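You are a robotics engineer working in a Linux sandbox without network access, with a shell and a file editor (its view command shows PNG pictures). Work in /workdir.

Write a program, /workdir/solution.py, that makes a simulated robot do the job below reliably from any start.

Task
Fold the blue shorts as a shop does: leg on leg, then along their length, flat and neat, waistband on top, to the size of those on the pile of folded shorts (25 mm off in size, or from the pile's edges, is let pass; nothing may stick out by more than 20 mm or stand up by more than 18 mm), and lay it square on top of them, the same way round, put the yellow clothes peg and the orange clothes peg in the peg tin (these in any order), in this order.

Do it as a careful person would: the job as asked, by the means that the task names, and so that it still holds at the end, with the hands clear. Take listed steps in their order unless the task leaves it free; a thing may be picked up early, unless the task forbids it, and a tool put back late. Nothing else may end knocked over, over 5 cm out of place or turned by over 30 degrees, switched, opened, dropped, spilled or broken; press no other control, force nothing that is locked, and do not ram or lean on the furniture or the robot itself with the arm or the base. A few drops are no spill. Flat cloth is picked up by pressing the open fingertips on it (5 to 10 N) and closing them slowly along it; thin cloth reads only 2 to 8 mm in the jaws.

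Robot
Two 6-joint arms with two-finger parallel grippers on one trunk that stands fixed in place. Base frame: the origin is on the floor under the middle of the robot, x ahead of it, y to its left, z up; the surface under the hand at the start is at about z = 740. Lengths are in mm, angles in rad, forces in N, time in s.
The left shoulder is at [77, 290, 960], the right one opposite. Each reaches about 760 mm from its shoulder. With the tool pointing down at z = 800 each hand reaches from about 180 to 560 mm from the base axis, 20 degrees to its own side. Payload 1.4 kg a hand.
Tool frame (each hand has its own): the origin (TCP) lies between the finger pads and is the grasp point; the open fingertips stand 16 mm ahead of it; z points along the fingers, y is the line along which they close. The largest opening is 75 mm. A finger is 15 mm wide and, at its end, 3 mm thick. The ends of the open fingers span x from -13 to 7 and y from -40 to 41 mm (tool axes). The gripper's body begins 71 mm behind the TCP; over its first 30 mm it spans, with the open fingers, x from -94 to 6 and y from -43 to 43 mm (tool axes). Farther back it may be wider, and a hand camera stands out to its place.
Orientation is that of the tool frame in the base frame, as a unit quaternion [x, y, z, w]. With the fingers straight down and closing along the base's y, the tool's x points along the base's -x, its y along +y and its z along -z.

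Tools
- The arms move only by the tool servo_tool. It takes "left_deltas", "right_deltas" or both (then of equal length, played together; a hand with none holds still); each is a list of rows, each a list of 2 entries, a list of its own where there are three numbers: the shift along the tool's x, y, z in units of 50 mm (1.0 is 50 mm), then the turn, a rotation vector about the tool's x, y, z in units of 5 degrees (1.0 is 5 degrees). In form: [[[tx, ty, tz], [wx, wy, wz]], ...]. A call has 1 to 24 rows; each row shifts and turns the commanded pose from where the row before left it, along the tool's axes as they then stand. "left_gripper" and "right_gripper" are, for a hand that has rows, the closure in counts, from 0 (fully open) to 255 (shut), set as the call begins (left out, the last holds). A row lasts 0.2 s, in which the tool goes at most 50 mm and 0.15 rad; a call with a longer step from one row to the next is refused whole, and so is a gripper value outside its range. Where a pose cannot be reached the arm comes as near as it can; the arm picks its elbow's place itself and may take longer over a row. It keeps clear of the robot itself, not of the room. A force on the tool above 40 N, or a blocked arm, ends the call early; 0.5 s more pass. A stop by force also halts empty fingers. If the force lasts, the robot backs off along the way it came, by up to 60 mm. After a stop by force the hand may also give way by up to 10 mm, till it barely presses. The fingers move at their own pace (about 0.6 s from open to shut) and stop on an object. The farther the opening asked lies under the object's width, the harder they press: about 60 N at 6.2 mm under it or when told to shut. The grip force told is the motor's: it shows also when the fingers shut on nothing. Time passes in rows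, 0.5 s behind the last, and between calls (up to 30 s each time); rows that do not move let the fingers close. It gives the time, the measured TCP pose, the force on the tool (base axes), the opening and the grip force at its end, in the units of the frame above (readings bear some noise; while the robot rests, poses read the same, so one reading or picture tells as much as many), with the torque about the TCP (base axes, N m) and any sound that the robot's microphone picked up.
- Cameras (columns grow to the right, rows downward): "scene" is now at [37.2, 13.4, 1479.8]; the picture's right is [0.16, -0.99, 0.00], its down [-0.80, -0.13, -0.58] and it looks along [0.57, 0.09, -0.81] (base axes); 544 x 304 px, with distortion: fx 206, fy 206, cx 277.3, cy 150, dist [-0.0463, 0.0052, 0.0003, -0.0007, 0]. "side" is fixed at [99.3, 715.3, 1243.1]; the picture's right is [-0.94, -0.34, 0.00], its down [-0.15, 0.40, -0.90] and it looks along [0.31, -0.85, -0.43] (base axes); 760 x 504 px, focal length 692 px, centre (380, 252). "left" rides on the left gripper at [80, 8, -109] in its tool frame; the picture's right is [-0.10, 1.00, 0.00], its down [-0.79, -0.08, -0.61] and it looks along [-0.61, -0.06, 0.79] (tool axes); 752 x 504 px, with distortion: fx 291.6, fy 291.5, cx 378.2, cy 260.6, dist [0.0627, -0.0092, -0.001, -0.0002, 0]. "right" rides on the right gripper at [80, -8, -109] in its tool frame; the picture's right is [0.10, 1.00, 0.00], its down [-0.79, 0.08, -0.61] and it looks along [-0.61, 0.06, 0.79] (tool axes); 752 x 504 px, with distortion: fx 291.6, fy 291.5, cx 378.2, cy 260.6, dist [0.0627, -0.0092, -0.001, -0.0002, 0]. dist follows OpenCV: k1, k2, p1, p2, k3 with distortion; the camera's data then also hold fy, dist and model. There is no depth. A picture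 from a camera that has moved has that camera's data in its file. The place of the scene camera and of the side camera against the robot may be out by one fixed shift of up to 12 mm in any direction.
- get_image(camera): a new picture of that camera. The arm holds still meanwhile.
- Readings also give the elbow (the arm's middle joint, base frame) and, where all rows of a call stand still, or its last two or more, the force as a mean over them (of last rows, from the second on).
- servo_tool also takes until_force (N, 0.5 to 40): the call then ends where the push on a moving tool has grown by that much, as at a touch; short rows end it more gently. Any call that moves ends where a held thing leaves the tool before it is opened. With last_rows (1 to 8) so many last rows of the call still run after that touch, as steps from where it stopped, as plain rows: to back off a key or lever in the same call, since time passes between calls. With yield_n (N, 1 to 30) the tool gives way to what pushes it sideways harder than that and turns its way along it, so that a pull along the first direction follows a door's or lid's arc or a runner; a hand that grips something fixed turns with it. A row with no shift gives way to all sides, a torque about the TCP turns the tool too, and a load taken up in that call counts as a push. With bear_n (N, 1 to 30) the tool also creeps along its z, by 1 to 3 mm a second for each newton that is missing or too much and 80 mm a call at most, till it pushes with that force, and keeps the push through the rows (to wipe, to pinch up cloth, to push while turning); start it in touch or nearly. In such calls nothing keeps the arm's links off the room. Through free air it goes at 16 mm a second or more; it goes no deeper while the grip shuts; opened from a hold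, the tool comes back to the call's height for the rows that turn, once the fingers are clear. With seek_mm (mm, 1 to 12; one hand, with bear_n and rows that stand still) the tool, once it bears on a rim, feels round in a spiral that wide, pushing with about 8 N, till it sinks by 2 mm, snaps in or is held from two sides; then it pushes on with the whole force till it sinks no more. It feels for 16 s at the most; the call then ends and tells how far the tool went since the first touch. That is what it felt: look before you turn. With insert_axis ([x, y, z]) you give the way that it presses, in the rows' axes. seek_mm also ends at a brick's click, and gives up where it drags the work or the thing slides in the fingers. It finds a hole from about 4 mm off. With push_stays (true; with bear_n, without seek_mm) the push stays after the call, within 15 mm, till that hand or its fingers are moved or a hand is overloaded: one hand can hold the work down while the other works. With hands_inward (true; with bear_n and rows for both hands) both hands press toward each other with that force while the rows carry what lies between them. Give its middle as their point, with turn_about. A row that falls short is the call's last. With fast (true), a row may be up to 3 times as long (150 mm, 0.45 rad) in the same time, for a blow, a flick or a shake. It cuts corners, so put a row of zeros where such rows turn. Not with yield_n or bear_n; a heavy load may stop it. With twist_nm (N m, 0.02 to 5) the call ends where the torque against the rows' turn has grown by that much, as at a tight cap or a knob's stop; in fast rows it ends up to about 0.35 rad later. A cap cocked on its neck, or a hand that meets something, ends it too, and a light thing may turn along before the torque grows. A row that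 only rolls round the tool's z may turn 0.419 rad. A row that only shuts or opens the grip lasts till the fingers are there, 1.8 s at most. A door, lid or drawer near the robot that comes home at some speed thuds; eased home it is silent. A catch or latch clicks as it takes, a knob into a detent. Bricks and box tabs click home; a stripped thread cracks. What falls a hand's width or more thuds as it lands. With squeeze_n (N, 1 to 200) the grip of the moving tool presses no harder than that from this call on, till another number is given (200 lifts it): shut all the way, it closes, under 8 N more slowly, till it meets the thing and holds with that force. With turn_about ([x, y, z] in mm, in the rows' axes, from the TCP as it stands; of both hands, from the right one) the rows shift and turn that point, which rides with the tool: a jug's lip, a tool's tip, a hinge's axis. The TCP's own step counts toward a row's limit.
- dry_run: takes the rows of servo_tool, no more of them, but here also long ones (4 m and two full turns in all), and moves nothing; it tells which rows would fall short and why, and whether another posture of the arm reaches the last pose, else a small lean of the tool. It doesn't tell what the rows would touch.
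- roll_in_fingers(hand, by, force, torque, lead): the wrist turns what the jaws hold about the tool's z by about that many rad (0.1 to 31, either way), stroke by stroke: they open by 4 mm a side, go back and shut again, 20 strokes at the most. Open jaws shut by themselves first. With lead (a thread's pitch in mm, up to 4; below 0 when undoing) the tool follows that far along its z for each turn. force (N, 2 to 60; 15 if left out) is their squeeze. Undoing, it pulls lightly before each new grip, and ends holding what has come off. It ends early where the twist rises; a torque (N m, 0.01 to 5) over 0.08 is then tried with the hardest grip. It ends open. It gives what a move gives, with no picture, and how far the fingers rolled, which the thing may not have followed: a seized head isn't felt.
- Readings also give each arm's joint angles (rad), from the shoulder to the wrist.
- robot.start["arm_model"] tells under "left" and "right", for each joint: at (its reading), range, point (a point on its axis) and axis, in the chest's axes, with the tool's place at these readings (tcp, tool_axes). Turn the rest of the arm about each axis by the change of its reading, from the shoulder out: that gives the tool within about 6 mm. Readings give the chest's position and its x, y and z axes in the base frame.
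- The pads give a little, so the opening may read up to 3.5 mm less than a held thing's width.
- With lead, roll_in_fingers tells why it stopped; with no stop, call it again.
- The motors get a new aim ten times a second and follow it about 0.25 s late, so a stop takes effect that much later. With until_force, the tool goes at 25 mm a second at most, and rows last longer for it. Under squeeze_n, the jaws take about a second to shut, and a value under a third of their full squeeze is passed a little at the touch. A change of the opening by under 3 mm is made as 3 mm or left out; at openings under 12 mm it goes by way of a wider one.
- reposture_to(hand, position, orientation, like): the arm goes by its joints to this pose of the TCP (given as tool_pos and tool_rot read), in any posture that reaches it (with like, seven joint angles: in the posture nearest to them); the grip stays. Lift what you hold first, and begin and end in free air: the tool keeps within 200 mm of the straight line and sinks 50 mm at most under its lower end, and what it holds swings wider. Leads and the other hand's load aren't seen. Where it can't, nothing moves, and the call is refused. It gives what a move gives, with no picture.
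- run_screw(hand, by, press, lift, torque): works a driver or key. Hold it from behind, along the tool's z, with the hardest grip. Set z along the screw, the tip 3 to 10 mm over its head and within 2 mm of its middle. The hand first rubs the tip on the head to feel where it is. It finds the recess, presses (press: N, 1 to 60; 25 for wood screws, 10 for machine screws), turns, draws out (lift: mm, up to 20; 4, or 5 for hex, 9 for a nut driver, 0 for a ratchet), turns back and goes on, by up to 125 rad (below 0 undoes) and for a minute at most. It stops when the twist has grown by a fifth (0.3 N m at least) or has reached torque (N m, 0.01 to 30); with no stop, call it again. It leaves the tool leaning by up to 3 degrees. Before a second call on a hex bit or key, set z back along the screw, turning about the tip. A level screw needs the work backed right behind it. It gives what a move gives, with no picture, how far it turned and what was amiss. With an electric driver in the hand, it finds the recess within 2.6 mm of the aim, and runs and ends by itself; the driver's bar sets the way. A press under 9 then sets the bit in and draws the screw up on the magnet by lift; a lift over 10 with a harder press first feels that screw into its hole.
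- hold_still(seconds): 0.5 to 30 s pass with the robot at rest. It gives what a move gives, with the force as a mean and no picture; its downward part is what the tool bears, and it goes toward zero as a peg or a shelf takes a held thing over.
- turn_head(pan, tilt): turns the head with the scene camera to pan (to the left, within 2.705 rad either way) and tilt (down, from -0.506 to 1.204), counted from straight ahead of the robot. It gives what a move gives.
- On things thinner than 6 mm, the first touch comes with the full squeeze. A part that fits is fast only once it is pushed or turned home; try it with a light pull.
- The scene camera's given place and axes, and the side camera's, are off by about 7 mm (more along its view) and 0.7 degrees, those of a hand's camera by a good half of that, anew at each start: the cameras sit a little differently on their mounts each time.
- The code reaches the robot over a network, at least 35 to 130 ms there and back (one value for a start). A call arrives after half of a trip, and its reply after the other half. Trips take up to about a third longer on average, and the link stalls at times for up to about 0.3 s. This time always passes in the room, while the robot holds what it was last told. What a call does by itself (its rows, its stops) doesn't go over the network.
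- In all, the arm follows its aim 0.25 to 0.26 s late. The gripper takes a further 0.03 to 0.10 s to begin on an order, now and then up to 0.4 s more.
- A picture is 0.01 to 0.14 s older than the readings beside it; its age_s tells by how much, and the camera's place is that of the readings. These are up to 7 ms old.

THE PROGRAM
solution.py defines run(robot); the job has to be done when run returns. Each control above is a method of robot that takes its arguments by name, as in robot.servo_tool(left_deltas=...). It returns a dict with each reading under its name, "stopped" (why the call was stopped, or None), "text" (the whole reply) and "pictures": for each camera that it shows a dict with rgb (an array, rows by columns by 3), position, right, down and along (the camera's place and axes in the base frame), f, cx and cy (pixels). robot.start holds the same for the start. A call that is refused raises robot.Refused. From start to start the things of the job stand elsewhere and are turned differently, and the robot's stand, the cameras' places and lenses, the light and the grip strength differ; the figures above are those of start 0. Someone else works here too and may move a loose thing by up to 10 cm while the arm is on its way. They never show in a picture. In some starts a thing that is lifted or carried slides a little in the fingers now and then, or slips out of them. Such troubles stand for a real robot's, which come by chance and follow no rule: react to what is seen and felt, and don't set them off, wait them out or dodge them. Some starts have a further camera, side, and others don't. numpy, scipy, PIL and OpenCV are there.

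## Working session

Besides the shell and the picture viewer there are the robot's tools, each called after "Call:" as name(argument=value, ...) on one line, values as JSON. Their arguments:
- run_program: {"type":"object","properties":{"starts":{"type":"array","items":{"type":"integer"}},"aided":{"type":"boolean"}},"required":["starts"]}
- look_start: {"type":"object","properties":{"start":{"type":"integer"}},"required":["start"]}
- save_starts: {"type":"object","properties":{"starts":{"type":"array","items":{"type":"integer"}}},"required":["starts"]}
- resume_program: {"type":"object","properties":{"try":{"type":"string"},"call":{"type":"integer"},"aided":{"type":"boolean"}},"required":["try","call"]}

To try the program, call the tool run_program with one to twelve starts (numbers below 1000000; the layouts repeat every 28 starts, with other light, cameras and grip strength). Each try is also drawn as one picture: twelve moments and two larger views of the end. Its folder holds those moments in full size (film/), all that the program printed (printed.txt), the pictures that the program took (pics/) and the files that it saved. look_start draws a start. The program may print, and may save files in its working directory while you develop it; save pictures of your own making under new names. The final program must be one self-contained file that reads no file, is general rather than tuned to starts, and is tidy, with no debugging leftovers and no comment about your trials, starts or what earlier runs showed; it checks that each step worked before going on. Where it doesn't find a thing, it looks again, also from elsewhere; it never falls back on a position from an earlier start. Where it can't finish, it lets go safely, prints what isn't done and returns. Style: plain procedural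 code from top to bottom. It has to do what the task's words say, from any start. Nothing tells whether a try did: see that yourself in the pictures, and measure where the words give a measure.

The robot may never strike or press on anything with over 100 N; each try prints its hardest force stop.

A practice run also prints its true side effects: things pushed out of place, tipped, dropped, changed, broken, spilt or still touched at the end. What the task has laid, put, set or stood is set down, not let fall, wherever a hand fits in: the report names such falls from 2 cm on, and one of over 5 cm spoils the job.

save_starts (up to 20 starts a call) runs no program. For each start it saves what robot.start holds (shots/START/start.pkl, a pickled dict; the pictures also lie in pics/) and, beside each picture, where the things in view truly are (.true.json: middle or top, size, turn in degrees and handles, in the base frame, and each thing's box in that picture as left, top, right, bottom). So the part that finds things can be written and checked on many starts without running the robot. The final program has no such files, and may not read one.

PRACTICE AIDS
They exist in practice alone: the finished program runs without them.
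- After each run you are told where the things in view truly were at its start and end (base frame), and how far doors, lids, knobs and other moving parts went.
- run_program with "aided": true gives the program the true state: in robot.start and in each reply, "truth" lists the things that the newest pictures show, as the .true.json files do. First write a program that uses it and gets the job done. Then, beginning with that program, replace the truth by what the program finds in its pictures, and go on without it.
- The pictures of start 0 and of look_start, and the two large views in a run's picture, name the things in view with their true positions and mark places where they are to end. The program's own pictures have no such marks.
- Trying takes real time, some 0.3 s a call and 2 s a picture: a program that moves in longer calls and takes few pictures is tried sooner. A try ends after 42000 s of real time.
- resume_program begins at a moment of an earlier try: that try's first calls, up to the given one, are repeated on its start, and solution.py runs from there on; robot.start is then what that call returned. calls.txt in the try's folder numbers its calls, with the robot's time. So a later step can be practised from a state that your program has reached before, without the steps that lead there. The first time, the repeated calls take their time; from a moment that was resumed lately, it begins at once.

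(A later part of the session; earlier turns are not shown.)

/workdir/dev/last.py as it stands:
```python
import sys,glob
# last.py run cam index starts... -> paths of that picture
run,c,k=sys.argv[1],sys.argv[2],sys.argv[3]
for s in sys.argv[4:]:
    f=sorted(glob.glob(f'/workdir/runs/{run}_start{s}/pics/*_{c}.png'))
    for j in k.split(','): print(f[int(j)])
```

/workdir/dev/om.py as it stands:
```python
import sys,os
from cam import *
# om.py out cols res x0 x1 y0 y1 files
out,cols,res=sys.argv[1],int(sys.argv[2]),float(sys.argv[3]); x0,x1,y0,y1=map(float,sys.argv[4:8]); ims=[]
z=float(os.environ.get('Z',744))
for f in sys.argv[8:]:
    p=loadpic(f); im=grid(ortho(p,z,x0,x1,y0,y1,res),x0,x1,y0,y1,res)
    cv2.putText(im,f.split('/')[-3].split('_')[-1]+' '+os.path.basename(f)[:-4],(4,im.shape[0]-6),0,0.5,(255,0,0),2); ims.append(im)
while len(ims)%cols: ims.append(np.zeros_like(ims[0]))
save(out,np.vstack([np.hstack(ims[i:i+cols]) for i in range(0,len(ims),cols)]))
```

```bash
cd /workdir; ls; ls dev; ls runs | tail -15; cat dev/lib2.py
```

```text
dev
pics
runs
shots
solution.py
start0
view
cam.py
chain.py
crop.py
e1.py
e2.py
e3.py
e4.py
e5.py
e6.py
e7.py
ik.py
ikpart.py
kin.py
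last.py
lay.pkl
lay.py
lib0.py
lib1.py
lib2.py
mc.py
mock.py
mont.py
om.py
r1.py
summ.py
010_start3
010_start6
010_start7
011_start0
011_start12
011_start13
011_start17
011_start18
011_start19
011_start20
011_start22
011_start27
011_start3
011_start5
011_start7
import time, pickle
import numpy as np, cv2
from scipy.spatial.transform import Rotation as Rot, Slerp
np.set_printoptions(precision=1,suppress=True,linewidth=200)
HANDS=('left','right'); L,RR=HANDS
def print(*a):
    with open('log.txt','a') as f: f.write(' '.join(str(x) for x in a)+'\n')
def pose(yaw=0,tilt=0,side=0):
    return (Rot.from_euler('z',yaw,degrees=True)*Rot.from_euler('y',180-tilt,degrees=True)*Rot.from_euler('x',side,degrees=True)).as_matrix()
S={}; TIP=np.array([0,0,14.]); T0=time.time()
def note(r):
    if 'left_tool_pos' in r: S['r']=r
    return r
def meas(h):
    R=Rot.from_quat(S['r'][h+'_tool_rot']).as_matrix()
    return np.array(S['r'][h+'_tool_pos'],float)+R@TIP,R
def tip(h): return meas(h)[0]
def ctip(h): return S['cmd'][h][0].copy()
def crot(h): return S['cmd'][h][1]
def init(robot):
    S['robot']=robot; note(robot.start); S['cmd']={h:meas(h) for h in HANDS}
def rows_for(start,path):
    p,R=start; p=p-R@TIP; rows=[]
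    for p2,R2 in path:
        p2=p2-R2@TIP
        rows.append([(R.T@(p2-p)/50).tolist(),(np.degrees(Rot.from_matrix(R.T@R2).as_rotvec())/5).tolist()])
        p,R=p2,R2
    return rows
def line(a,b,n):
    sl=Slerp([0,1],Rot.from_matrix([a[1],b[1]]))
    return [(a[0]+(b[0]-a[0])*k/n,sl(k/n).as_matrix()) for k in range(1,n+1)]
def steps(a,b,step,turn):
    d=max(np.linalg.norm(b[0]-a[0]),np.linalg.norm(b[0]-b[1]@TIP-a[0]+a[1]@TIP))
    return max(int(np.ceil(d/step-1e-6)),int(np.ceil(Rot.from_matrix(a[1].T@b[1]).magnitude()/turn-1e-6)),1)
def through(paths,step=30,turn=0.12,grip=None,tries=3,**kw):
    cur={h:S['cmd'][h] for h in paths}; out={h:[] for h in paths}
    for k in range(len(next(iter(paths.values())))):
        G={h:(np.array(paths[h][k][0],float),cur[h][1] if paths[h][k][1] is None else paths[h][k][1]) for h in paths}
        n=max(steps(cur[h],G[h],step,turn) for h in G)
        for h in G: out[h]+=line(cur[h],G[h],n); cur[h]=G[h]
    n=len(next(iter(out.values())))
    for a in range(0,n,24):
        args=dict(kw)
        for h in out:
            args[h+'_deltas']=rows_for(S['cmd'][h],out[h][a:a+24]); S['cmd'][h]=out[h][a:a+24][-1]
            if grip and h in grip: args[h+'_gripper']=int(np.clip(round(255*(1-grip[h]/75)),0,255))
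        r=note(S['robot'].servo_tool(**args))
        for h in out:
            if h+' hand out of reach' in r['text']:
                t=r['text']; k=t.find(h+' hand out of reach'); print('   !!',t[k:k+260].split('\n')[0])
                m=meas(h)
                if np.linalg.norm(m[0]-ctip(h))>15 or Rot.from_matrix(m[1].T@crot(h)).magnitude()>0.1: S['cmd'][h]=m
        if r['stopped']:
            print('   STOP',r['stopped'])
            for h in out: S['cmd'][h]=meas(h)
            if 'left the tool' in r['stopped'] and tries:
                row=a+int(r['stopped'].split('row ')[1].split()[0])-1
                return through({h:out[h][min(row,n-1):] for h in out},step=max(step,45),turn=0.145,grip=grip,tries=tries-1,**kw)
            break
    return r
def go(goals,**kw): return through({h:[g] for h,g in goals.items()},**kw)
def still(hands,n=1,**kw): return through({h:[S['cmd'][h]]*n for h in hands},**kw)
def pic(c):
    r=S['robot'].get_image(camera=c); S['last']=r
    return r['pictures'][c]
def shorts():
    for t in S['last'].get('truth',[]):
        if t['name']=='blue shorts': return t
def tr():
    t=shorts()
    if t: print('   truth top',t['top_z'],'corners',[[int(x) for x in c] for c in t['own_corners']],'neck',[int(x) for x in t['neck']])
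def look(): pic('scene'); tr()
FS=[206.0, 264.3, 206.0, 233.5, 227.9, 218.8, 229.3, 216.0, 261.2, 225.9, 256.5, 273.2, 231.4, 236.9, 204.7, 257.3, 248.6, 219.7, 230.2, 208.5, 220.4, 264.8, 238.0, 218.3, 216.2, 225.0, 221.3, 273.1]
def variant(robot):
    return int(np.argmin([abs(robot.start['pictures']['scene']['f']-x) for x in FS]))
def st(tag,hands=(L,)):
    r=S['r']; out=f"{tag} t={r['time_s']}"
    for h in hands: out+=f" | {h[0]} {tip(h).round().astype(int)} d={(tip(h)-ctip(h)).round().astype(int)} Fz={r[h+'_wrist_force'][2]} w={r[h+'_grip_width']}"
    print(out)
def press(spots,width=75,depth=15,z=742,lift=50):
    P={h:np.array([s[0][0],s[0][1],z],float) for h,s in spots.items()}
    go({h:(P[h]+[0,0,lift],spots[h][1]) for h in P},step=45,turn=0.145,grip={h:width for h in P})
    go({h:(P[h]+[0,0,10],None) for h in P})
    G={}
    for h in P:
        off=P[h]-tip(h); off[2]=-depth; G[h]=(P[h]+off,None)
    go(G,step=15); st('press',list(P))
def shift(d,step=20,**kw):
    go({h:(ctip(h)+np.array(v,float),None) for h,v in d.items()},step=step,**kw)
PARK={'left':([170,560,1000],pose(60,10)),'right':([170,-520,1000],pose(-60,10))}
def park(hands=HANDS,up=70):
    through({h:([(ctip(h)+[0,0,up],None)] if up else [])+[([300,PARK[h][0][1]*0.6,980],pose(0,10)),PARK[h]] for h in hands},step=48,turn=0.145)

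def thing(n):
    for t in S['last'].get('truth',[]):
        if t['name']==n and 'centre' in t: return t
def settle(goals,z=True):
    G={}
    for h,p in goals.items():
        e=np.array(p,float)-tip(h)
        if not z: e[2]=0
        G[h]=(ctip(h)+np.clip(e,-25,25),None)
    go(G)
def width(h): return S['r'][h+'_grip_width']
def Rz(a): return Rot.from_euler('z',a,degrees=True).as_matrix()
def Ry(a): return Rot.from_euler('y',a,degrees=True).as_matrix()
def dirv(a): return np.array([np.cos(np.radians(a)),np.sin(np.radians(a)),0])
PILE={0: (547.0, -245.0, 1.0), 1: (599.0, -162.0, -1.0), 2: (589.0, -171.0, 5.0), 3: (640.0, -256.0, 3.0), 4: (507.0, -280.0, -2.0), 5: (618.0, -214.0, 6.0), 6: (622.0, -274.0, 3.0), 7: (614.0, -254.0, 5.0), 8: (482.0, -279.0, -1.0), 9: (614.0, -248.0, 2.0), 10: (683.0, -305.0, 3.0), 11: (659.0, -338.0, -3.0), 12: (598.0, -293.0, 3.0), 13: (565.0, -228.0, 4.0), 15: (509.0, -272.0, 0.0), 17: (622.0, -278.0, 3.0), 18: (621.0, -246.0, 3.0), 19: (630.0, -233.0, -2.0), 20: (662.0, -234.0, -5.0), 21: (611.0, -267.0, 2.0), 22: (550.0, -271.0, 2.0), 23: (519.0, -234.0, 3.0), 25: (630.0, -174.0, 4.0), 26: (614.0, -321.0, -1.0), 27: (571.0, -278.0, 0.0)}
def run(robot):
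    import traceback
    try: main(robot)
    except Exception: print(traceback.format_exc())
def okt(h,g,dmax=503): return ok(h,np.array(g[0])-14*g[1][:,2],g[1],dmax=dmax)
def home(goals,z=True,tol=3,n=3):
    for k in range(n):
        if max(np.linalg.norm((np.array(p)-tip(h))[:3 if z else 2]) for h,p in goals.items())<tol: break
        settle(goals,z)
def frame():
    c=np.array(shorts()['own_corners']); a=np.degrees(np.arctan2(*(c[3]-c[0])[1::-1]))-np.degrees(np.arctan2(122,479))
    o=c[0]+317*dirv(a+90); o[2]=0
    return o,a
def shut(hands,slow):
    if slow:
        still(hands,grip={h:0 for h in hands},squeeze_n=7); still(hands,grip={h:0 for h in hands},squeeze_n=200)
    else:
        for g in (18,0): still(hands,grip={h:g for h in hands})
```

```bash
cd /workdir/dev; cat ikpart.py; cat e7.py; cat cam.py
```

```text
BASE={'left':np.array([60.,300.,960.]),'right':np.array([60.,-300.,960.])}
LO=np.array([-2.583,-1.536,0.035,-1.536,0.035,-2.059]); HI=np.array([3.019,2.059,3.054,1.536,3.107,2.059])
def ik(h,p,R):
    w=np.asarray(p)-166.3*R[:,2]-44.1*R[:,0]-BASE[h]
    az=np.arctan2(w[1],w[0]); e=np.array([np.cos(az),np.sin(az),0]); n=np.array([-e[1],e[0],0])
    ur,uz,un=R[:,2]@e,R[2,2],R[:,2]@n
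    pitch=np.arctan2(ur,uz)
    if pitch<-np.pi/2: pitch+=2*np.pi
    r=w@e-20-74*np.sin(pitch); z=w[2]-74*np.cos(pitch)
    d=np.hypot(r,z); L1,L2=264,252.2
    c=(d*d-L1*L1-L2*L2)/(2*L1*L2)
    if abs(c)>1: return None,d
    b=np.arccos(c)
    q1=np.arctan2(r,z)-np.arctan2(L2*np.sin(b),L1+L2*np.cos(b))
    q3=b+np.arctan2(60,245); q4=pitch-q1-q3
    q5=np.pi/2+np.arcsin(np.clip(un,-1,1))
    x5=np.cos(pitch)*e-np.sin(pitch)*np.array([0,0,1.]); y5=np.cross(R[:,2],x5)
    q6=np.arctan2(R[:,0]@y5,R[:,0]@x5)
    return np.array([az,q1,q3,q4,q5,q6]),d
def ok(h,p,R,dmax=510,m=0.05):
    q,d=ik(h,p,R)
    return q is not None and d<=dmax and (q[1:]>LO[1:]+m).all() and (q[1:]<HI[1:]-m).all()
def slowshut(hands,w,mode):
    if mode=='steps':
        for g in np.arange(w-10,12,-10): still(hands,grip={h:g for h in hands})
        still(hands,grip={h:0 for h in hands},squeeze_n=7)
    else: still(hands,grip={h:0 for h in hands},squeeze_n=mode)
    still(hands,grip={h:0 for h in hands},squeeze_n=200)
def fold1(o,H2,B,shape,ys,step):
    w,u0,v=40,-2,284; u=u0+w/2
    T=next((t for t in (0,10,15,20,25) if okt(L,(o+[45,-300,790],pose(-90,t)),500)),30)
    for k in range(2):
        press({L:((o[0]+u+6*k,o[1]+v),pose(90,T))},width=w,depth=13)
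        slowshut([L],w,7); st('close')
        if width(L)>0.7: break
        still([L],grip={L:w}); shift({L:(0,0,50)})
    pic(L); v=tip(L)[1]-o[1]
    a=ctip(L); b=o+[u0+w+6*k-6,-v-4,0]; pts=[]
    n=int(round(600/step))
    for s in np.linspace(0,1,n+1)[1:]:
        h=np.interp(s,[0,.04,.1,.17,.25,.42,.93,1],[0,35,58,68,68,H2,H2,min(H2,22)])
        bx=np.sin(np.pi*s)**0.8 if shape=='sym' else np.interp(s,[0,.1,.25,.4,.7,1],[0,.6,1,.9,0,0])
        p=a+(b-a)*s+[B*bx,0,0]; p[2]=745+h
        pts.append((p,pose(90-180*min(1,s/ys)**0.8,T*abs(2*s-1))))
    cut=[0,n] if step>40 else [0,int(n*.5),int(n*.75),n]
    for i,j in zip(cut,cut[1:]):
        through({L:pts[i:j]},step=149,turn=0.44,fast=True); st('arc')
        if j<n: pic('scene')
    home({L:(b[0],b[1],754)},n=2); st('end'); pic(L)
    still([L],grip={L:30}); shift({L:(0,0,50)}); pic(L)
    through({L:[([330,200,950],pose(-70,20)),([330,450,930],pose(-50,30))]},step=100,turn=0.3,fast=True)
def fold2(o,a,w,depth,mode,vr):
    V={L:28,RR:vr}
    P={h:o+202*dirv(a)-V[h]*dirv(a+90) for h in HANDS}
    tr_=next((t for t in (15,20,25,30,35) if okt(RR,(P[RR]+[0,0,800],Rz(a)@pose(80,t)),495)),40)
    B={L:pose(-90,33),RR:pose(80,tr_)}
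    go({h:(P[h]+[0,(60 if h==L else -60),860],Rz(a)@B[h]) for h in HANDS},step=100,turn=0.3,fast=True,grip={h:w for h in HANDS})
    press({h:(P[h][:2],Rz(a)@B[h]) for h in HANDS},width=w,z=744,depth=depth)
    slowshut(HANDS,w,mode); st('close2',HANDS); pic(RR); pic(L)
    go({h:(P[h]+[0,0,900],Rz(a)@Ry(-45)@B[h]) for h in HANDS},step=48,turn=0.145); st('hang',HANDS); pic(RR)
F1=[(25,80,'sym',1,25),(25,80,'sym',.4,25),(40,80,'sym',.4,25),(25,30,'sym',.4,25),(25,140,'sym',.4,25),(40,140,'sym',1,25),
    (25,80,'early',.4,25),(40,80,'early',.4,25),(25,80,'sym',.5,60),(70,80,'sym',.8,90),(70,80,'sym',.4,25),(15,80,'sym',.4,25)]
ST=[0,13,22,27,5,7,18,19,3,17,20,12]
def main(robot):
    init(robot); v=variant(robot); i=ST.index(v)
    f2=([75,60][i//6],[20,28][i//3%2],[3,7,'steps'][i%3],245)
    print('start',v,F1[i],f2)
    robot.turn_head(pan=0.3,tilt=1.05)
    go({L:([300,480,950],pose(45,0)),RR:([220,-520,1000],pose(20,10))},step=100,turn=0.3,fast=True)
    look(); o,a=frame()
    fold1(o,*F1[i]); look(); o,a=frame()
    fold2(o,a,*f2)
import numpy as np, cv2, pickle, json, glob
def project(p, P):
    P=np.asarray(P,float); d=P-np.asarray(p['position'])
    x=d@np.asarray(p['right']); y=d@np.asarray(p['down']); z=d@np.asarray(p['along'])
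    zz=np.where(z>1,z,np.nan)
    x=x/zz; y=y/zz
    if 'dist' in p:
        k1,k2,p1,p2,k3=p['dist']; r2=x*x+y*y
        g=1+k1*r2+k2*r2*r2+k3*r2**3
        g=np.where(r2<3.2,g,np.nan)
        x,y=x*g+2*p1*x*y+p2*(r2+2*x*x), y*g+p1*(r2+2*y*y)+2*p2*x*y
    return np.stack([p['f']*x+p['cx'], p.get('fy',p['f'])*y+p['cy']],-1)
def ortho(p, z=742, x0=100,x1=950,y0=-600,y1=750,res=1.0):
    X,Y=np.meshgrid(np.arange(x1,x0,-res),np.arange(y1,y0,-res),indexing='ij')
    uv=project(p,np.stack([X,Y,np.full_like(X,z)],-1)).astype(np.float32)
    uv=np.nan_to_num(uv,nan=-10)
    return cv2.remap(p['rgb'],uv[...,0],uv[...,1],cv2.INTER_CUBIC)
def grid(im,x0=100,x1=950,y0=-600,y1=750,res=1.0,step=100):
    im=im.copy()
    for x in range(int(np.ceil(x0/step)*step),int(x1),step):
        r=int((x1-x)/res); cv2.line(im,(0,r),(12,r),(255,255,0),1); cv2.putText(im,str(x),(14,r+4),0,0.4,(255,255,0),1)
        for y in range(int(np.ceil(y0/step)*step),int(y1),step):
            c=int((y1-y)/res); cv2.drawMarker(im,(c,r),(255,255,0),cv2.MARKER_CROSS,5,1)
    for y in range(int(np.ceil(y0/step)*step),int(y1),step):
        c=int((y1-y)/res); cv2.putText(im,str(y),(c-12,12),0,0.4,(255,255,0),1)
    return im
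def load(i): return pickle.load(open(f'/workdir/shots/{i}/start.pkl','rb'))
def truth(i):
    T={}
    for f in glob.glob(f'/workdir/shots/{i}/pics/*.true.json'):
        for t in json.load(open(f))['things']:
            if 'centre' in t: T[t['name']]=t
    return T
def save(name,rgb): cv2.imwrite(f'/workdir/view/{name}.png',cv2.cvtColor(rgb,cv2.COLOR_RGB2BGR))
def loadpic(path):
    p=json.load(open(path[:-4]+'.json')); p['rgb']=cv2.cvtColor(cv2.imread(path),cv2.COLOR_BGR2RGB)
    for k in ('position','right','down','along'): p[k]=np.array(p[k])
    return p
```

```bash
cd /workdir; for s in 0 13 22 27 5 7 18 19 3 17 20 12; do echo "== $s"; grep -E "^start|close|hang|truth|STOP|!!|Error" runs/011_start$s/log.txt | cut -c1-200; done; cd dev; python3 om.py a 6 2.2 150 830 -220 360 $(python3 last.py 011 scene -1 0 13 22 27 5 7 18 19 3 17 20 12)
```

```text
== 0
start 0 (25, 80, 'sym', 1, 25) (75, 20, 3, 245)
   truth top 757.0 corners [[265, -57, 746], [265, 577, 746], [745, 458, 747], [744, 65, 750]] neck [745, 260, 743]
close t=11.4 | l [288 547 744] d=[ 3  3 15] Fz=9.2 w=3.6
   truth top 776.0 corners [[266, -68, 742], [288, -49, 776], [727, 69, 757], [740, 68, 748]] neck [729, 256, 755]
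close2 t=34.4 | l [477 219 749] d=[17 -7 25] Fz=9.0 w=8.0 | r [471  17 748] d=[ 6 10 24] Fz=6.0 w=6.7
hang t=36.5 | l [453 225 893] d=[-6 -2 -7] Fz=-0.3 w=7.6 | r [459  17 883] d=[ -7   7 -17] Fz=-2.0 w=6.3
== 13
start 13 (25, 80, 'sym', 0.4, 25) (75, 20, 7, 245)
   truth top 757.0 corners [[265, -57, 746], [265, 577, 746], [745, 458, 747], [744, 65, 750]] neck [745, 260, 743]
close t=11.0 | l [288 548 746] d=[ 4  4 17] Fz=6.8 w=0.0
close t=21.4 | l [292 547 746] d=[ 4  6 17] Fz=8.4 w=3.8
   truth top 774.0 corners [[269, -64, 742], [292, -49, 774], [734, 80, 756], [742, 69, 748]] neck [733, 261, 750]
close2 t=46.5 | l [477 224 748] d=[15 -3 24] Fz=8.3 w=7.8 | r [479  21 750] d=[11 11 26] Fz=6.3 w=5.9
hang t=48.7 | l [456 229 891] d=[-7 -1 -9] Fz=-1.2 w=6.8 | r [463  21 885] d=[ -6   8 -15] Fz=-1.5 w=5.7
== 22
start 22 (40, 80, 'sym', 0.4, 25) (75, 20, 'steps', 245)
   truth top 757.0 corners [[265, -107, 746], [265, 527, 746], [745, 408, 747], [744, 15, 750]] neck [745, 210, 743]
close t=10.6 | l [284 496 743] d=[ 1  2 14] Fz=10.1 w=0.0
close t=20.4 | l [293 496 743] d=[ 4  3 14] Fz=9.8 w=2.0
   truth top 782.0 corners [[266, -110, 743], [299, -82, 771], [742, 33, 755], [743, 18, 748]] neck [736, 212, 748]
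close2 t=52.4 | l [481 175 748] d=[17 -7 24] Fz=8.6 w=10.1 | r [474 -28 749] d=[ 6 11 25] Fz=8.7 w=7.0
hang t=54.6 | l [455 178 889] d=[ -9  -4 -11] Fz=-0.4 w=8.3 | r [457 -28 880] d=[-10   7 -20] Fz=-0.3 w=6.8
== 27
start 27 (25, 30, 'sym', 0.4, 25) (75, 28, 3, 245)
   truth top 757.0 corners [[265, -107, 746], [265, 527, 746], [745, 408, 747], [744, 15, 750]] neck [745, 210, 743]
close t=12.8 | l [285 496 742] d=[ 0  1 13] Fz=8.6 w=0.0
close t=22.6 | l [293 497 742] d=[ 2  3 13] Fz=7.5 w=4.2
   truth top 764.0 corners [[267, -114, 742], [297, -107, 761], [742, 34, 754], [742, 14, 748]] neck [735, 208, 746]
close2 t=45.3 | l [474 168 745] d=[ 9 -9 29] Fz=10.0 w=8.0 | r [478 -29 751] d=[12 12 35] Fz=11.2 w=5.9
hang t=47.2 | l [455 174 886] d=[-10  -4 -14] Fz=-1.3 w=7.1 | r [460 -31 884] d=[ -8   8 -16] Fz=-0.7 w=5.7
== 5
start 5 (25, 140, 'sym', 0.4, 25) (75, 28, 7, 245)
   truth top 757.0 corners [[265, -57, 746], [265, 577, 746], [745, 458, 747], [744, 65, 750]] neck [745, 260, 743]
close t=11.9 | l [286 547 745] d=[ 0  4 16] Fz=8.8 w=1.7
   truth top 768.0 corners [[265, -59, 742], [322, -8, 747], [745, 107, 751], [744, 66, 749]] neck [738, 262, 744]
close2 t=36.0 | l [479 224 746] d=[12 -5 30] Fz=11.2 w=8.7 | r [471  22 750] d=[ 3  8 34] Fz=9.7 w=8.4
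hang t=38.1 | l [456 231 888] d=[ -9   0 -12] Fz=-1.2 w=7.8 | r [457  21 879] d=[-10   7 -21] Fz=-1.6 w=4.6
== 7
start 7 (40, 140, 'sym', 1, 25) (75, 28, 'steps', 245)
   truth top 757.0 corners [[265, -107, 746], [265, 527, 746], [745, 408, 747], [744, 15, 750]] neck [745, 210, 743]
close t=11.2 | l [291 496 745] d=[ 8  0 16] Fz=10.8 w=3.5
   truth top 772.0 corners [[267, -114, 742], [270, -107, 772], [728, 11, 756], [741, 21, 748]] neck [731, 200, 761]
   STOP stopped in row 1 (left hand): the held thing left the tool; the commanded pose is now the measured one
close2 t=44.3 | l [487 170 751] d=[28 -9 35] Fz=12.2 w=8.8 | r [477 -28 746] d=[11 11 30] Fz=7.8 w=7.0
hang t=46.3 | l [454 175 886] d=[ -7  -5 -14] Fz=-1.0 w=7.0 | r [458 -28 881] d=[ -9   8 -19] Fz=-1.0 w=6.6
== 18
start 18 (25, 80, 'early', 0.4, 25) (60, 20, 3, 245)
   truth top 757.0 corners [[265, -107, 746], [265, 527, 746], [745, 408, 747], [744, 15, 750]] neck [745, 210, 743]
close t=11.8 | l [290 497 744] d=[ 5  3 15] Fz=9.2 w=3.4
   truth top 775.0 corners [[267, -117, 742], [301, -100, 775], [730, 31, 755], [741, 21, 748]] neck [726, 213, 750]
close2 t=35.7 | l [478 171 751] d=[20 -8 27] Fz=8.9 w=6.8 | r [471 -34 749] d=[ 6  7 25] Fz=8.8 w=7.4
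hang t=37.9 | l [451 175 888] d=[ -9  -3 -12] Fz=-1.2 w=6.6 | r [458 -34 883] d=[ -8   4 -17] Fz=0.0 w=7.0
== 19
start 19 (40, 80, 'early', 0.4, 25) (60, 20, 7, 245)
   truth top 757.0 corners [[265, -57, 746], [265, 577, 746], [745, 458, 747], [744, 65, 750]] neck [745, 260, 743]
close t=10.2 | l [291 547 743] d=[ 6  2 14] Fz=8.2 w=5.3
   truth top 764.0 corners [[267, -65, 742], [281, -51, 761], [734, 87, 753], [742, 68, 748]] neck [730, 263, 746]
close2 t=38.0 | l [473 224 744] d=[10 -1 20] Fz=6.8 w=3.4 | r [475  21 752] d=[ 8 12 28] Fz=9.4 w=7.7
hang t=39.9 | l [454 226 889] d=[ -8  -3 -11] Fz=0.0 w=3.1 | r [458  20 882] d=[ -9   8 -18] Fz=-1.7 w=4.3
== 3
start 3 (25, 80, 'sym', 0.5, 60) (60, 20, 'steps', 245)
   truth top 757.0 corners [[265, -107, 746], [265, 527, 746], [745, 408, 747], [744, 15, 750]] neck [745, 210, 743]
close t=10.7 | l [288 496 742] d=[ 4  0 13] Fz=8.8 w=3.4
   truth top 774.0 corners [[265, -111, 742], [297, -95, 774], [728, -1, 754], [742, 16, 748]] neck [735, 193, 760]
close2 t=42.6 | l [480 174 750] d=[19 -8 26] Fz=8.8 w=7.5 | r [479 -31 752] d=[13 11 28] Fz=8.2 w=6.0
hang t=44.6 | l [458 177 889] d=[ -6  -3 -11] Fz=-0.9 w=6.8 | r [460 -28 883] d=[ -7   9 -17] Fz=-0.5 w=5.5
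== 17
start 17 (70, 80, 'sym', 0.8, 90) (60, 28, 3, 245)
   truth top 757.0 corners [[265, -107, 746], [265, 527, 746], [745, 408, 747], [744, 15, 750]] neck [745, 210, 743]
close t=10.8 | l [289 495 744] d=[ 4 -1 15] Fz=11.6 w=3.6
   truth top 773.0 corners [[266, -110, 742], [280, -109, 772], [728, -18, 743], [743, 18, 748]] neck [737, 175, 764]
close2 t=28.2 | l [476 182 743] d=[12  5 27] Fz=11.9 w=5.8 | r [476 -28 749] d=[ 9 11 33] Fz=10.1 w=10.8
hang t=30.2 | l [457 181 886] d=[ -7   0 -14] Fz=-0.3 w=2.5 | r [460 -32 881] d=[ -7   3 -19] Fz=-0.6 w=8.6
== 20
start 20 (70, 80, 'sym', 0.4, 25) (60, 28, 7, 245)
   truth top 757.0 corners [[265, -57, 746], [265, 577, 746], [745, 458, 747], [744, 65, 750]] neck [745, 260, 743]
close t=10.2 | l [293 548 746] d=[ 9  5 17] Fz=8.9 w=7.0
   truth top 767.0 corners [[266, -61, 742], [292, -63, 760], [740, 75, 756], [744, 65, 748]] neck [737, 256, 753]
close2 t=33.7 | l [479 222 749] d=[16 -4 33] Fz=13.1 w=7.4 | r [477  21 750] d=[11 13 34] Fz=10.1 w=7.0
hang t=36.0 | l [459 227 890] d=[ -7  -2 -10] Fz=-0.4 w=7.0 | r [463  18 884] d=[ -4   5 -16] Fz=-0.6 w=6.6
== 12
start 12 (15, 80, 'sym', 0.4, 25) (60, 28, 'steps', 245)
   truth top 757.0 corners [[315, -107, 746], [315, 527, 746], [795, 408, 747], [794, 15, 750]] neck [795, 210, 743]
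close t=12.9 | l [334 498 745] d=[ 0  6 16] Fz=11.3 w=0.0
close t=22.1 | l [343 496 745] d=[ 5  2 16] Fz=8.6 w=3.8
   truth top 770.0 corners [[314, -117, 742], [362, -90, 767], [783, 33, 755], [789, 15, 749]] neck [780, 210, 747]
   STOP stopped in row 1 (left hand): the held thing left the tool; the commanded pose is now the measured one
close2 t=49.0 | l [529 167 749] d=[22 -8 33] Fz=9.7 w=4.5 | r [527 -31 748] d=[13 12 32] Fz=7.1 w=7.3
hang t=50.9 | l [500 171 882] d=[-10  -5 -18] Fz=-0.3 w=3.8 | r [504 -33 879] d=[-10   8 -21] Fz=-1.0 w=7.0
```

View /workdir/view/a.png

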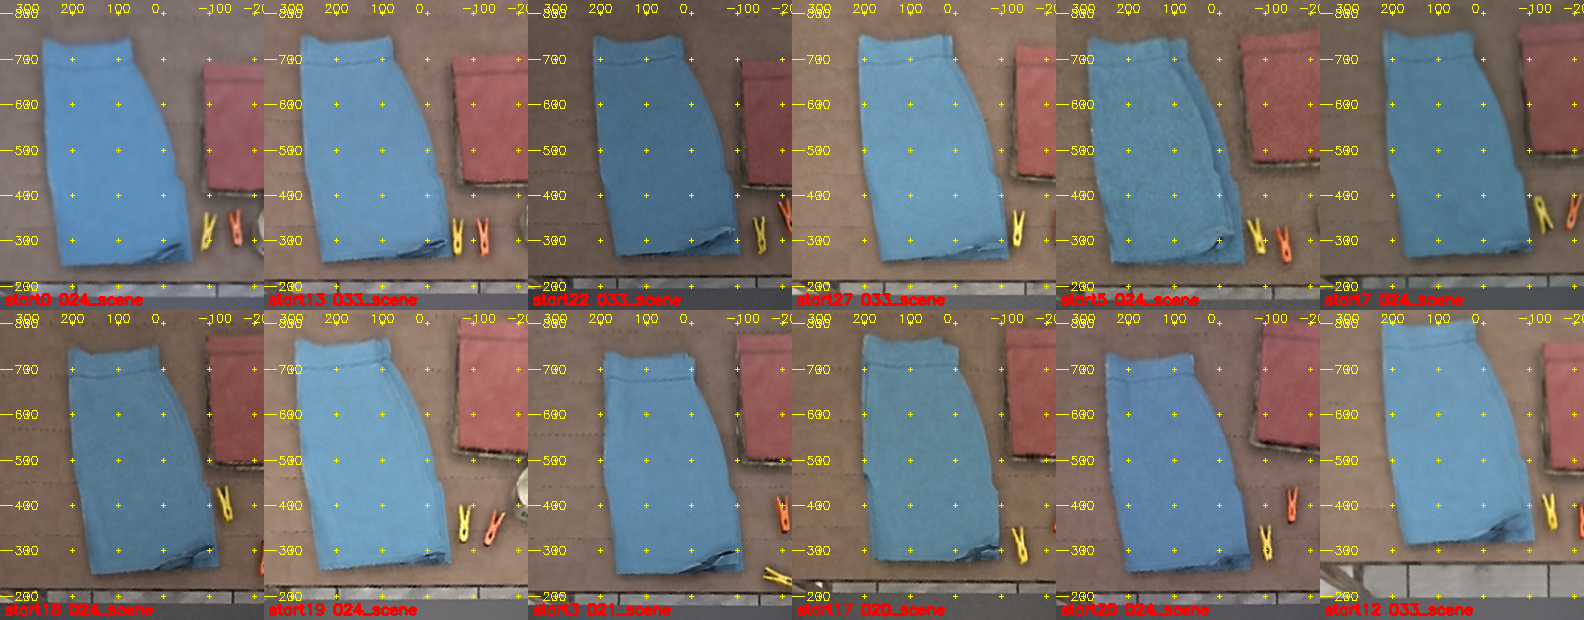

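```bash
cd /workdir/dev; ls ../runs/011_start0/pics ../runs/011_start20/pics; cat last.py mont.py mc.py crop.py; cat e6.py
```

```text
../runs/011_start0/pics:
000_left.json
000_left.png
000_right.json
000_right.png
000_scene.json
000_scene.png
000_side.json
000_side.png
003_scene.json
003_scene.png
010_left.json
010_left.png
012_scene.json
012_scene.png
014_scene.json
014_scene.png
018_left.json
018_left.png
022_left.json
022_left.png
024_scene.json
024_scene.png
032_right.json
032_right.png
033_left.json
033_left.png
035_right.json
035_right.png

../runs/011_start20/pics:
000_left.json
000_left.png
000_right.json
000_right.png
000_scene.json
000_scene.png
000_side.json
000_side.png
003_scene.json
003_scene.png
010_left.json
010_left.png
012_scene.json
012_scene.png
014_scene.json
014_scene.png
018_left.json
018_left.png
022_left.json
022_left.png
024_scene.json
024_scene.png
033_right.json
033_right.png
034_left.json
034_left.png
036_right.json
036_right.png
import sys,glob
# last.py run cam index starts... -> paths of that picture
run,c,k=sys.argv[1],sys.argv[2],sys.argv[3]
for s in sys.argv[4:]:
    f=sorted(glob.glob(f'/workdir/runs/{run}_start{s}/pics/*_{c}.png'))
    for j in k.split(','): print(f[int(j)])
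import sys,cv2,numpy as np,glob,os
# usage: mont.py out cols width files...
out,cols,w=sys.argv[1],int(sys.argv[2]),int(sys.argv[3]); ims=[]
for f in sys.argv[4:]:
    im=cv2.imread(f); h=int(w*0.667)
    s=min(w/im.shape[1],h/im.shape[0]); im=cv2.resize(im,None,fx=s,fy=s,interpolation=cv2.INTER_AREA if s<1 else cv2.INTER_CUBIC)
    c=np.zeros((h,w,3),np.uint8); c[:min(h,im.shape[0]),:min(w,im.shape[1])]=im[:h,:w]
    cv2.putText(c,os.path.basename(f)[:-4],(4,16),0,0.55,(0,0,255),2); ims.append(c)
while len(ims)%cols: ims.append(np.zeros_like(ims[0]))
cv2.imwrite(f'/workdir/view/{out}.png',np.vstack([np.hstack(ims[i:i+cols]) for i in range(0,len(ims),cols)]))
import sys,cv2,numpy as np,os
# mc.py out cols width x0 x1 y0 y1 files : crops in pixels
out,cols,w=sys.argv[1],int(sys.argv[2]),int(sys.argv[3]); x0,x1,y0,y1=map(int,sys.argv[4:8]); ims=[]
for f in sys.argv[8:]:
    im=cv2.imread(f)[y0:y1,x0:x1]; s=w/im.shape[1]; im=cv2.resize(im,None,fx=s,fy=s,interpolation=cv2.INTER_AREA if s<1 else cv2.INTER_CUBIC)
    cv2.putText(im,f.split('/')[-3].split('_')[-1]+' '+os.path.basename(f)[:3],(4,16),0,0.55,(0,0,255),2); ims.append(im)
while len(ims)%cols: ims.append(np.zeros_like(ims[0]))
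cv2.imwrite(f'/workdir/view/{out}.png',np.vstack([np.hstack(ims[i:i+cols]) for i in range(0,len(ims),cols)]))
import sys,cv2,numpy as np,os
from cam import *
# crop.py out cols width x,y,z halfwidth_mm files... : crops round a point of the room
out,cols,w=sys.argv[1],int(sys.argv[2]),int(sys.argv[3]); P=np.array(eval(sys.argv[4]),float); hw=float(sys.argv[5]); ims=[]
for f in sys.argv[6:]:
    p=loadpic(f); c=project(p,P); r=p['f']*hw/((P-p['position'])@p['along']); s=w/(2*r); h=int(w*.75)
    im=cv2.warpAffine(p['rgb'],np.array([[s,0,w/2-s*c[0]],[0,s,h/2-s*c[1]]]),(w,h),flags=cv2.INTER_CUBIC)
    cv2.putText(im,f.split('/')[-3].split('_')[-1]+' '+os.path.basename(f)[:3],(4,16),0,0.55,(255,0,0),2); ims.append(im)
while len(ims)%cols: ims.append(np.zeros_like(ims[0]))
save(out,np.vstack([np.hstack(ims[i:i+cols]) for i in range(0,len(ims),cols)]))
def fold1(o,w,u0,slow,iron,over):
    u,v=u0+w/2,293
    T=next((t for t in (0,10,15,20,25) if okt(L,(o+[45,-300,790],pose(-90,t)),500)),30)
    for k in range(2):
        press({L:((o[0]+u+6*k,o[1]+v),pose(90,T))},width=w)
        shut([L],slow); st('close')
        if width(L)>1.2: break
        still([L],grip={L:w}); shift({L:(0,0,50)})
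    pic(L); v=tip(L)[1]-o[1]
    a=ctip(L); b=o+[u0+w+6*k,-v-over,0]; pts=[]
    for s in np.linspace(0,1,17)[1:]:
        h=70*min(1,np.sqrt(s/0.15),np.sqrt((1.02-s)/0.12))
        p=a+(b-a)*s+[80*np.sin(np.pi*s)**0.8,0,0]; p[2]=745+h
        pts.append((p,pose(90-180*s**0.8,T*abs(2*s-1))))
    through({L:pts},step=30,turn=0.145); st('arc')
    home({L:(b[0],b[1],754)},n=2); st('end'); pic(L)
    still([L],grip={L:14})
    if iron: through({L:[(ctip(L)+[-w-5,0,3],None),(ctip(L)+[-w-5,0,60],None)]},step=20)
    else: shift({L:(0,0,50)})
    pic(L)
    through({L:[([330,200,950],pose(-70,20)),([330,450,930],pose(-50,30))]},step=48,turn=0.145)
PROF={'a':[(0,0),(0,-50),(0,-100),(-10,-135),(-30,-165)],'b':[(0,0),(0,-80),(0,-140),(-20,-170),(-40,-190)],
      'c':[(0,0),(0,-30),(0,-130),(-20,-180),(-40,-200)],'d':[(0,0),(0,0),(-10,-110),(-30,-180),(-50,-200)],
      'e':[(0,-40),(0,-130),(-20,-180),(-40,-200)]}
def fold2(o,a,pile,yaw,w,depth,slow,trials):
    V={L:32,RR:250}
    P={h:o+202*dirv(a)-V[h]*dirv(a+90) for h in HANDS}
    tr_=next((t for t in (15,20,25,30,35) if okt(RR,(P[RR]+[0,0,800],Rz(a)@pose(80,t)),495)),40)
    B={L:pose(-90,33),RR:pose(80,tr_)}
    go({h:(P[h]+[0,(60 if h==L else -60),860],Rz(a)@B[h]) for h in HANDS},step=48,turn=0.145,grip={h:w for h in HANDS})
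    todo=list(HANDS); press({h:(P[h][:2],Rz(a)@B[h]) for h in HANDS},width=w,z=744,depth=depth)
    shut(HANDS,slow); st('close2',HANDS); pic(RR)
    for k in range(2):
        todo=[h for h in HANDS if width(h)<5]
        if not todo: break
        still(todo,grip={h:w for h in todo}); shift({h:(0,0,-8) for h in todo}); shut(todo,True); st('retry',HANDS); pic(RR)
    def at(c,z,a,ph): return {h:(np.array([c[0],c[1],z])+(141-V[h])*dirv(a+90),Rz(a)@Ry(-ph)@B[h]) for h in HANDS}
    E={h:np.zeros(3) for h in HANDS}
    def path(L_,**kw): through({h:[(at(*q)[h][0]+E[h],at(*q)[h][1]) for q in L_] for h in HANDS},**kw)
    c0=(P[L]+P[RR])/2
    path([(c0,800,a,0),(c0+[10,0,0],1050,a,45)],step=35)
    f=dirv(yaw); end=np.array([pile[0],pile[1],0])+(-139+w/2-5)*f+(158-141)*dirv(yaw+90)
    Wl=278-w/2; top=772+Wl
    far=max([d for d in range(0,260,5) if all(okt(h,at(end+d*f,top+60,yaw,80)[h],497) for h in HANDS)],default=0)
    F=end+far*f; print('far',far,'end',end,'F',F)
    for j,(D,pre,c,prof) in enumerate(trials):
        z=top+c; x=0 if pre else -D
        path([(F+x*f,z+15,yaw,80)],step=35); still(HANDS,5)
        for h in HANDS: E[h]=np.array([0,0,(ctip(h)-tip(h))[2]])
        path([(F+x*f,z,yaw,80)])
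        R=([(-D/2,0),(-D,0)] if pre else [])+[(-D/2,0)]+PROF[prof]
        t0=S['r']['time_s']
        path([(F+dx*f,z+dz,yaw,80+min(0,dz+100)*0.15) for dx,dz in R],step=149,turn=0.44,fast=True)
        dt=S['r']['time_s']-t0; pic('side'); t=shorts() or (pic('scene'),shorts())[1]; c_=np.array(t['own_corners'])
        print('SWING',trials[j],'rows',len(R),'dt',round(dt,2),'hem',((c_[:2]-F)@f).round(),'waist',((c_[2:]-F)@f).round(),round((np.array(t['neck'])-F)@f),'z',c_[:,2].round(),'w',width(L),width(RR))
        path([(F-40*f,top-40,yaw,80)],step=35)
    path([(F,top+15,yaw,80)],step=35); still(HANDS,4)
    back=F-(Wl-10)*f
    path([(F,top-5,yaw,80),(F-45*f,top-35,yaw,80),(back,812,yaw,50)],step=22); st('down',HANDS); pic('side'); pic('scene'); tr()
    d=(end-back)@f
    still([RR],grip={RR:22}); shift({RR:-30*f+[0,0,50]},step=20)
    spot=back+(Wl-110)*f+20*dirv(yaw+90)
    R=next((pose(0,t) for t in (20,30,40) if okt(RR,(spot+(d+15)*f+[0,0,790],pose(0,t)))),pose(0,45))
    go({RR:(spot+[0,-60,880],R)},step=45,turn=0.145,grip={RR:70})
    press({RR:(spot[:2],R)},width=70,z=782,depth=12,lift=40); pic('side'); tr()
    shift({h:(d+10*(h==RR))*f for h in HANDS},step=12); st('slid',HANDS); pic('side'); tr()
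    still([L],grip={L:22}); shift({L:-50*f+[0,0,25],RR:(-15,0,40)},step=20); shift({h:(-60,0,80) for h in HANDS},step=40)
    go({L:([300,330,980],pose(-60,20)),RR:([220,-520,1000],pose(20,10))},step=48,turn=0.145)
    look(); pic('side')
ST=[3,6,7,10,11,12,17,18,19,20,21,26]
TR=[(D,pre,c,p) for p in 'abcde' for D,pre in ((100,0),(160,0),(100,1),(160,1)) for c in (40,70)]
def main(robot):
    init(robot); v=variant(robot); i=ST.index(v)
    f1=[(40,0),(30,3),(30,8)][i%3]+(i//3%2,i//6,6)
    f2=([60,75][i%2],[15,22,10][i//2%3],i//6)
    print('start',v,f1,f2)
    robot.turn_head(pan=0.3,tilt=1.05)
    go({L:([300,480,950],pose(45,0)),RR:([220,-520,1000],pose(20,10))},step=48,turn=0.145)
    look(); o,a=frame(); pile=PILE[v][:2]; yaw=PILE[v][2]
    fold1(o,*f1); look(); o,a=frame(); print('frame',o,a)
    fold2(o,a,pile,yaw,*f2,[TR[(i+12*k)*7%40] for k in range(3)])
```

```bash
cd /workdir/dev; F=""; for s in 0 27 19 20 17 7; do F="$F $(python3 last.py 011 left 1,2,3 $s)"; done; python3 mc.py a 6 270 200 560 100 400 $F
```

```text
(no output)
```

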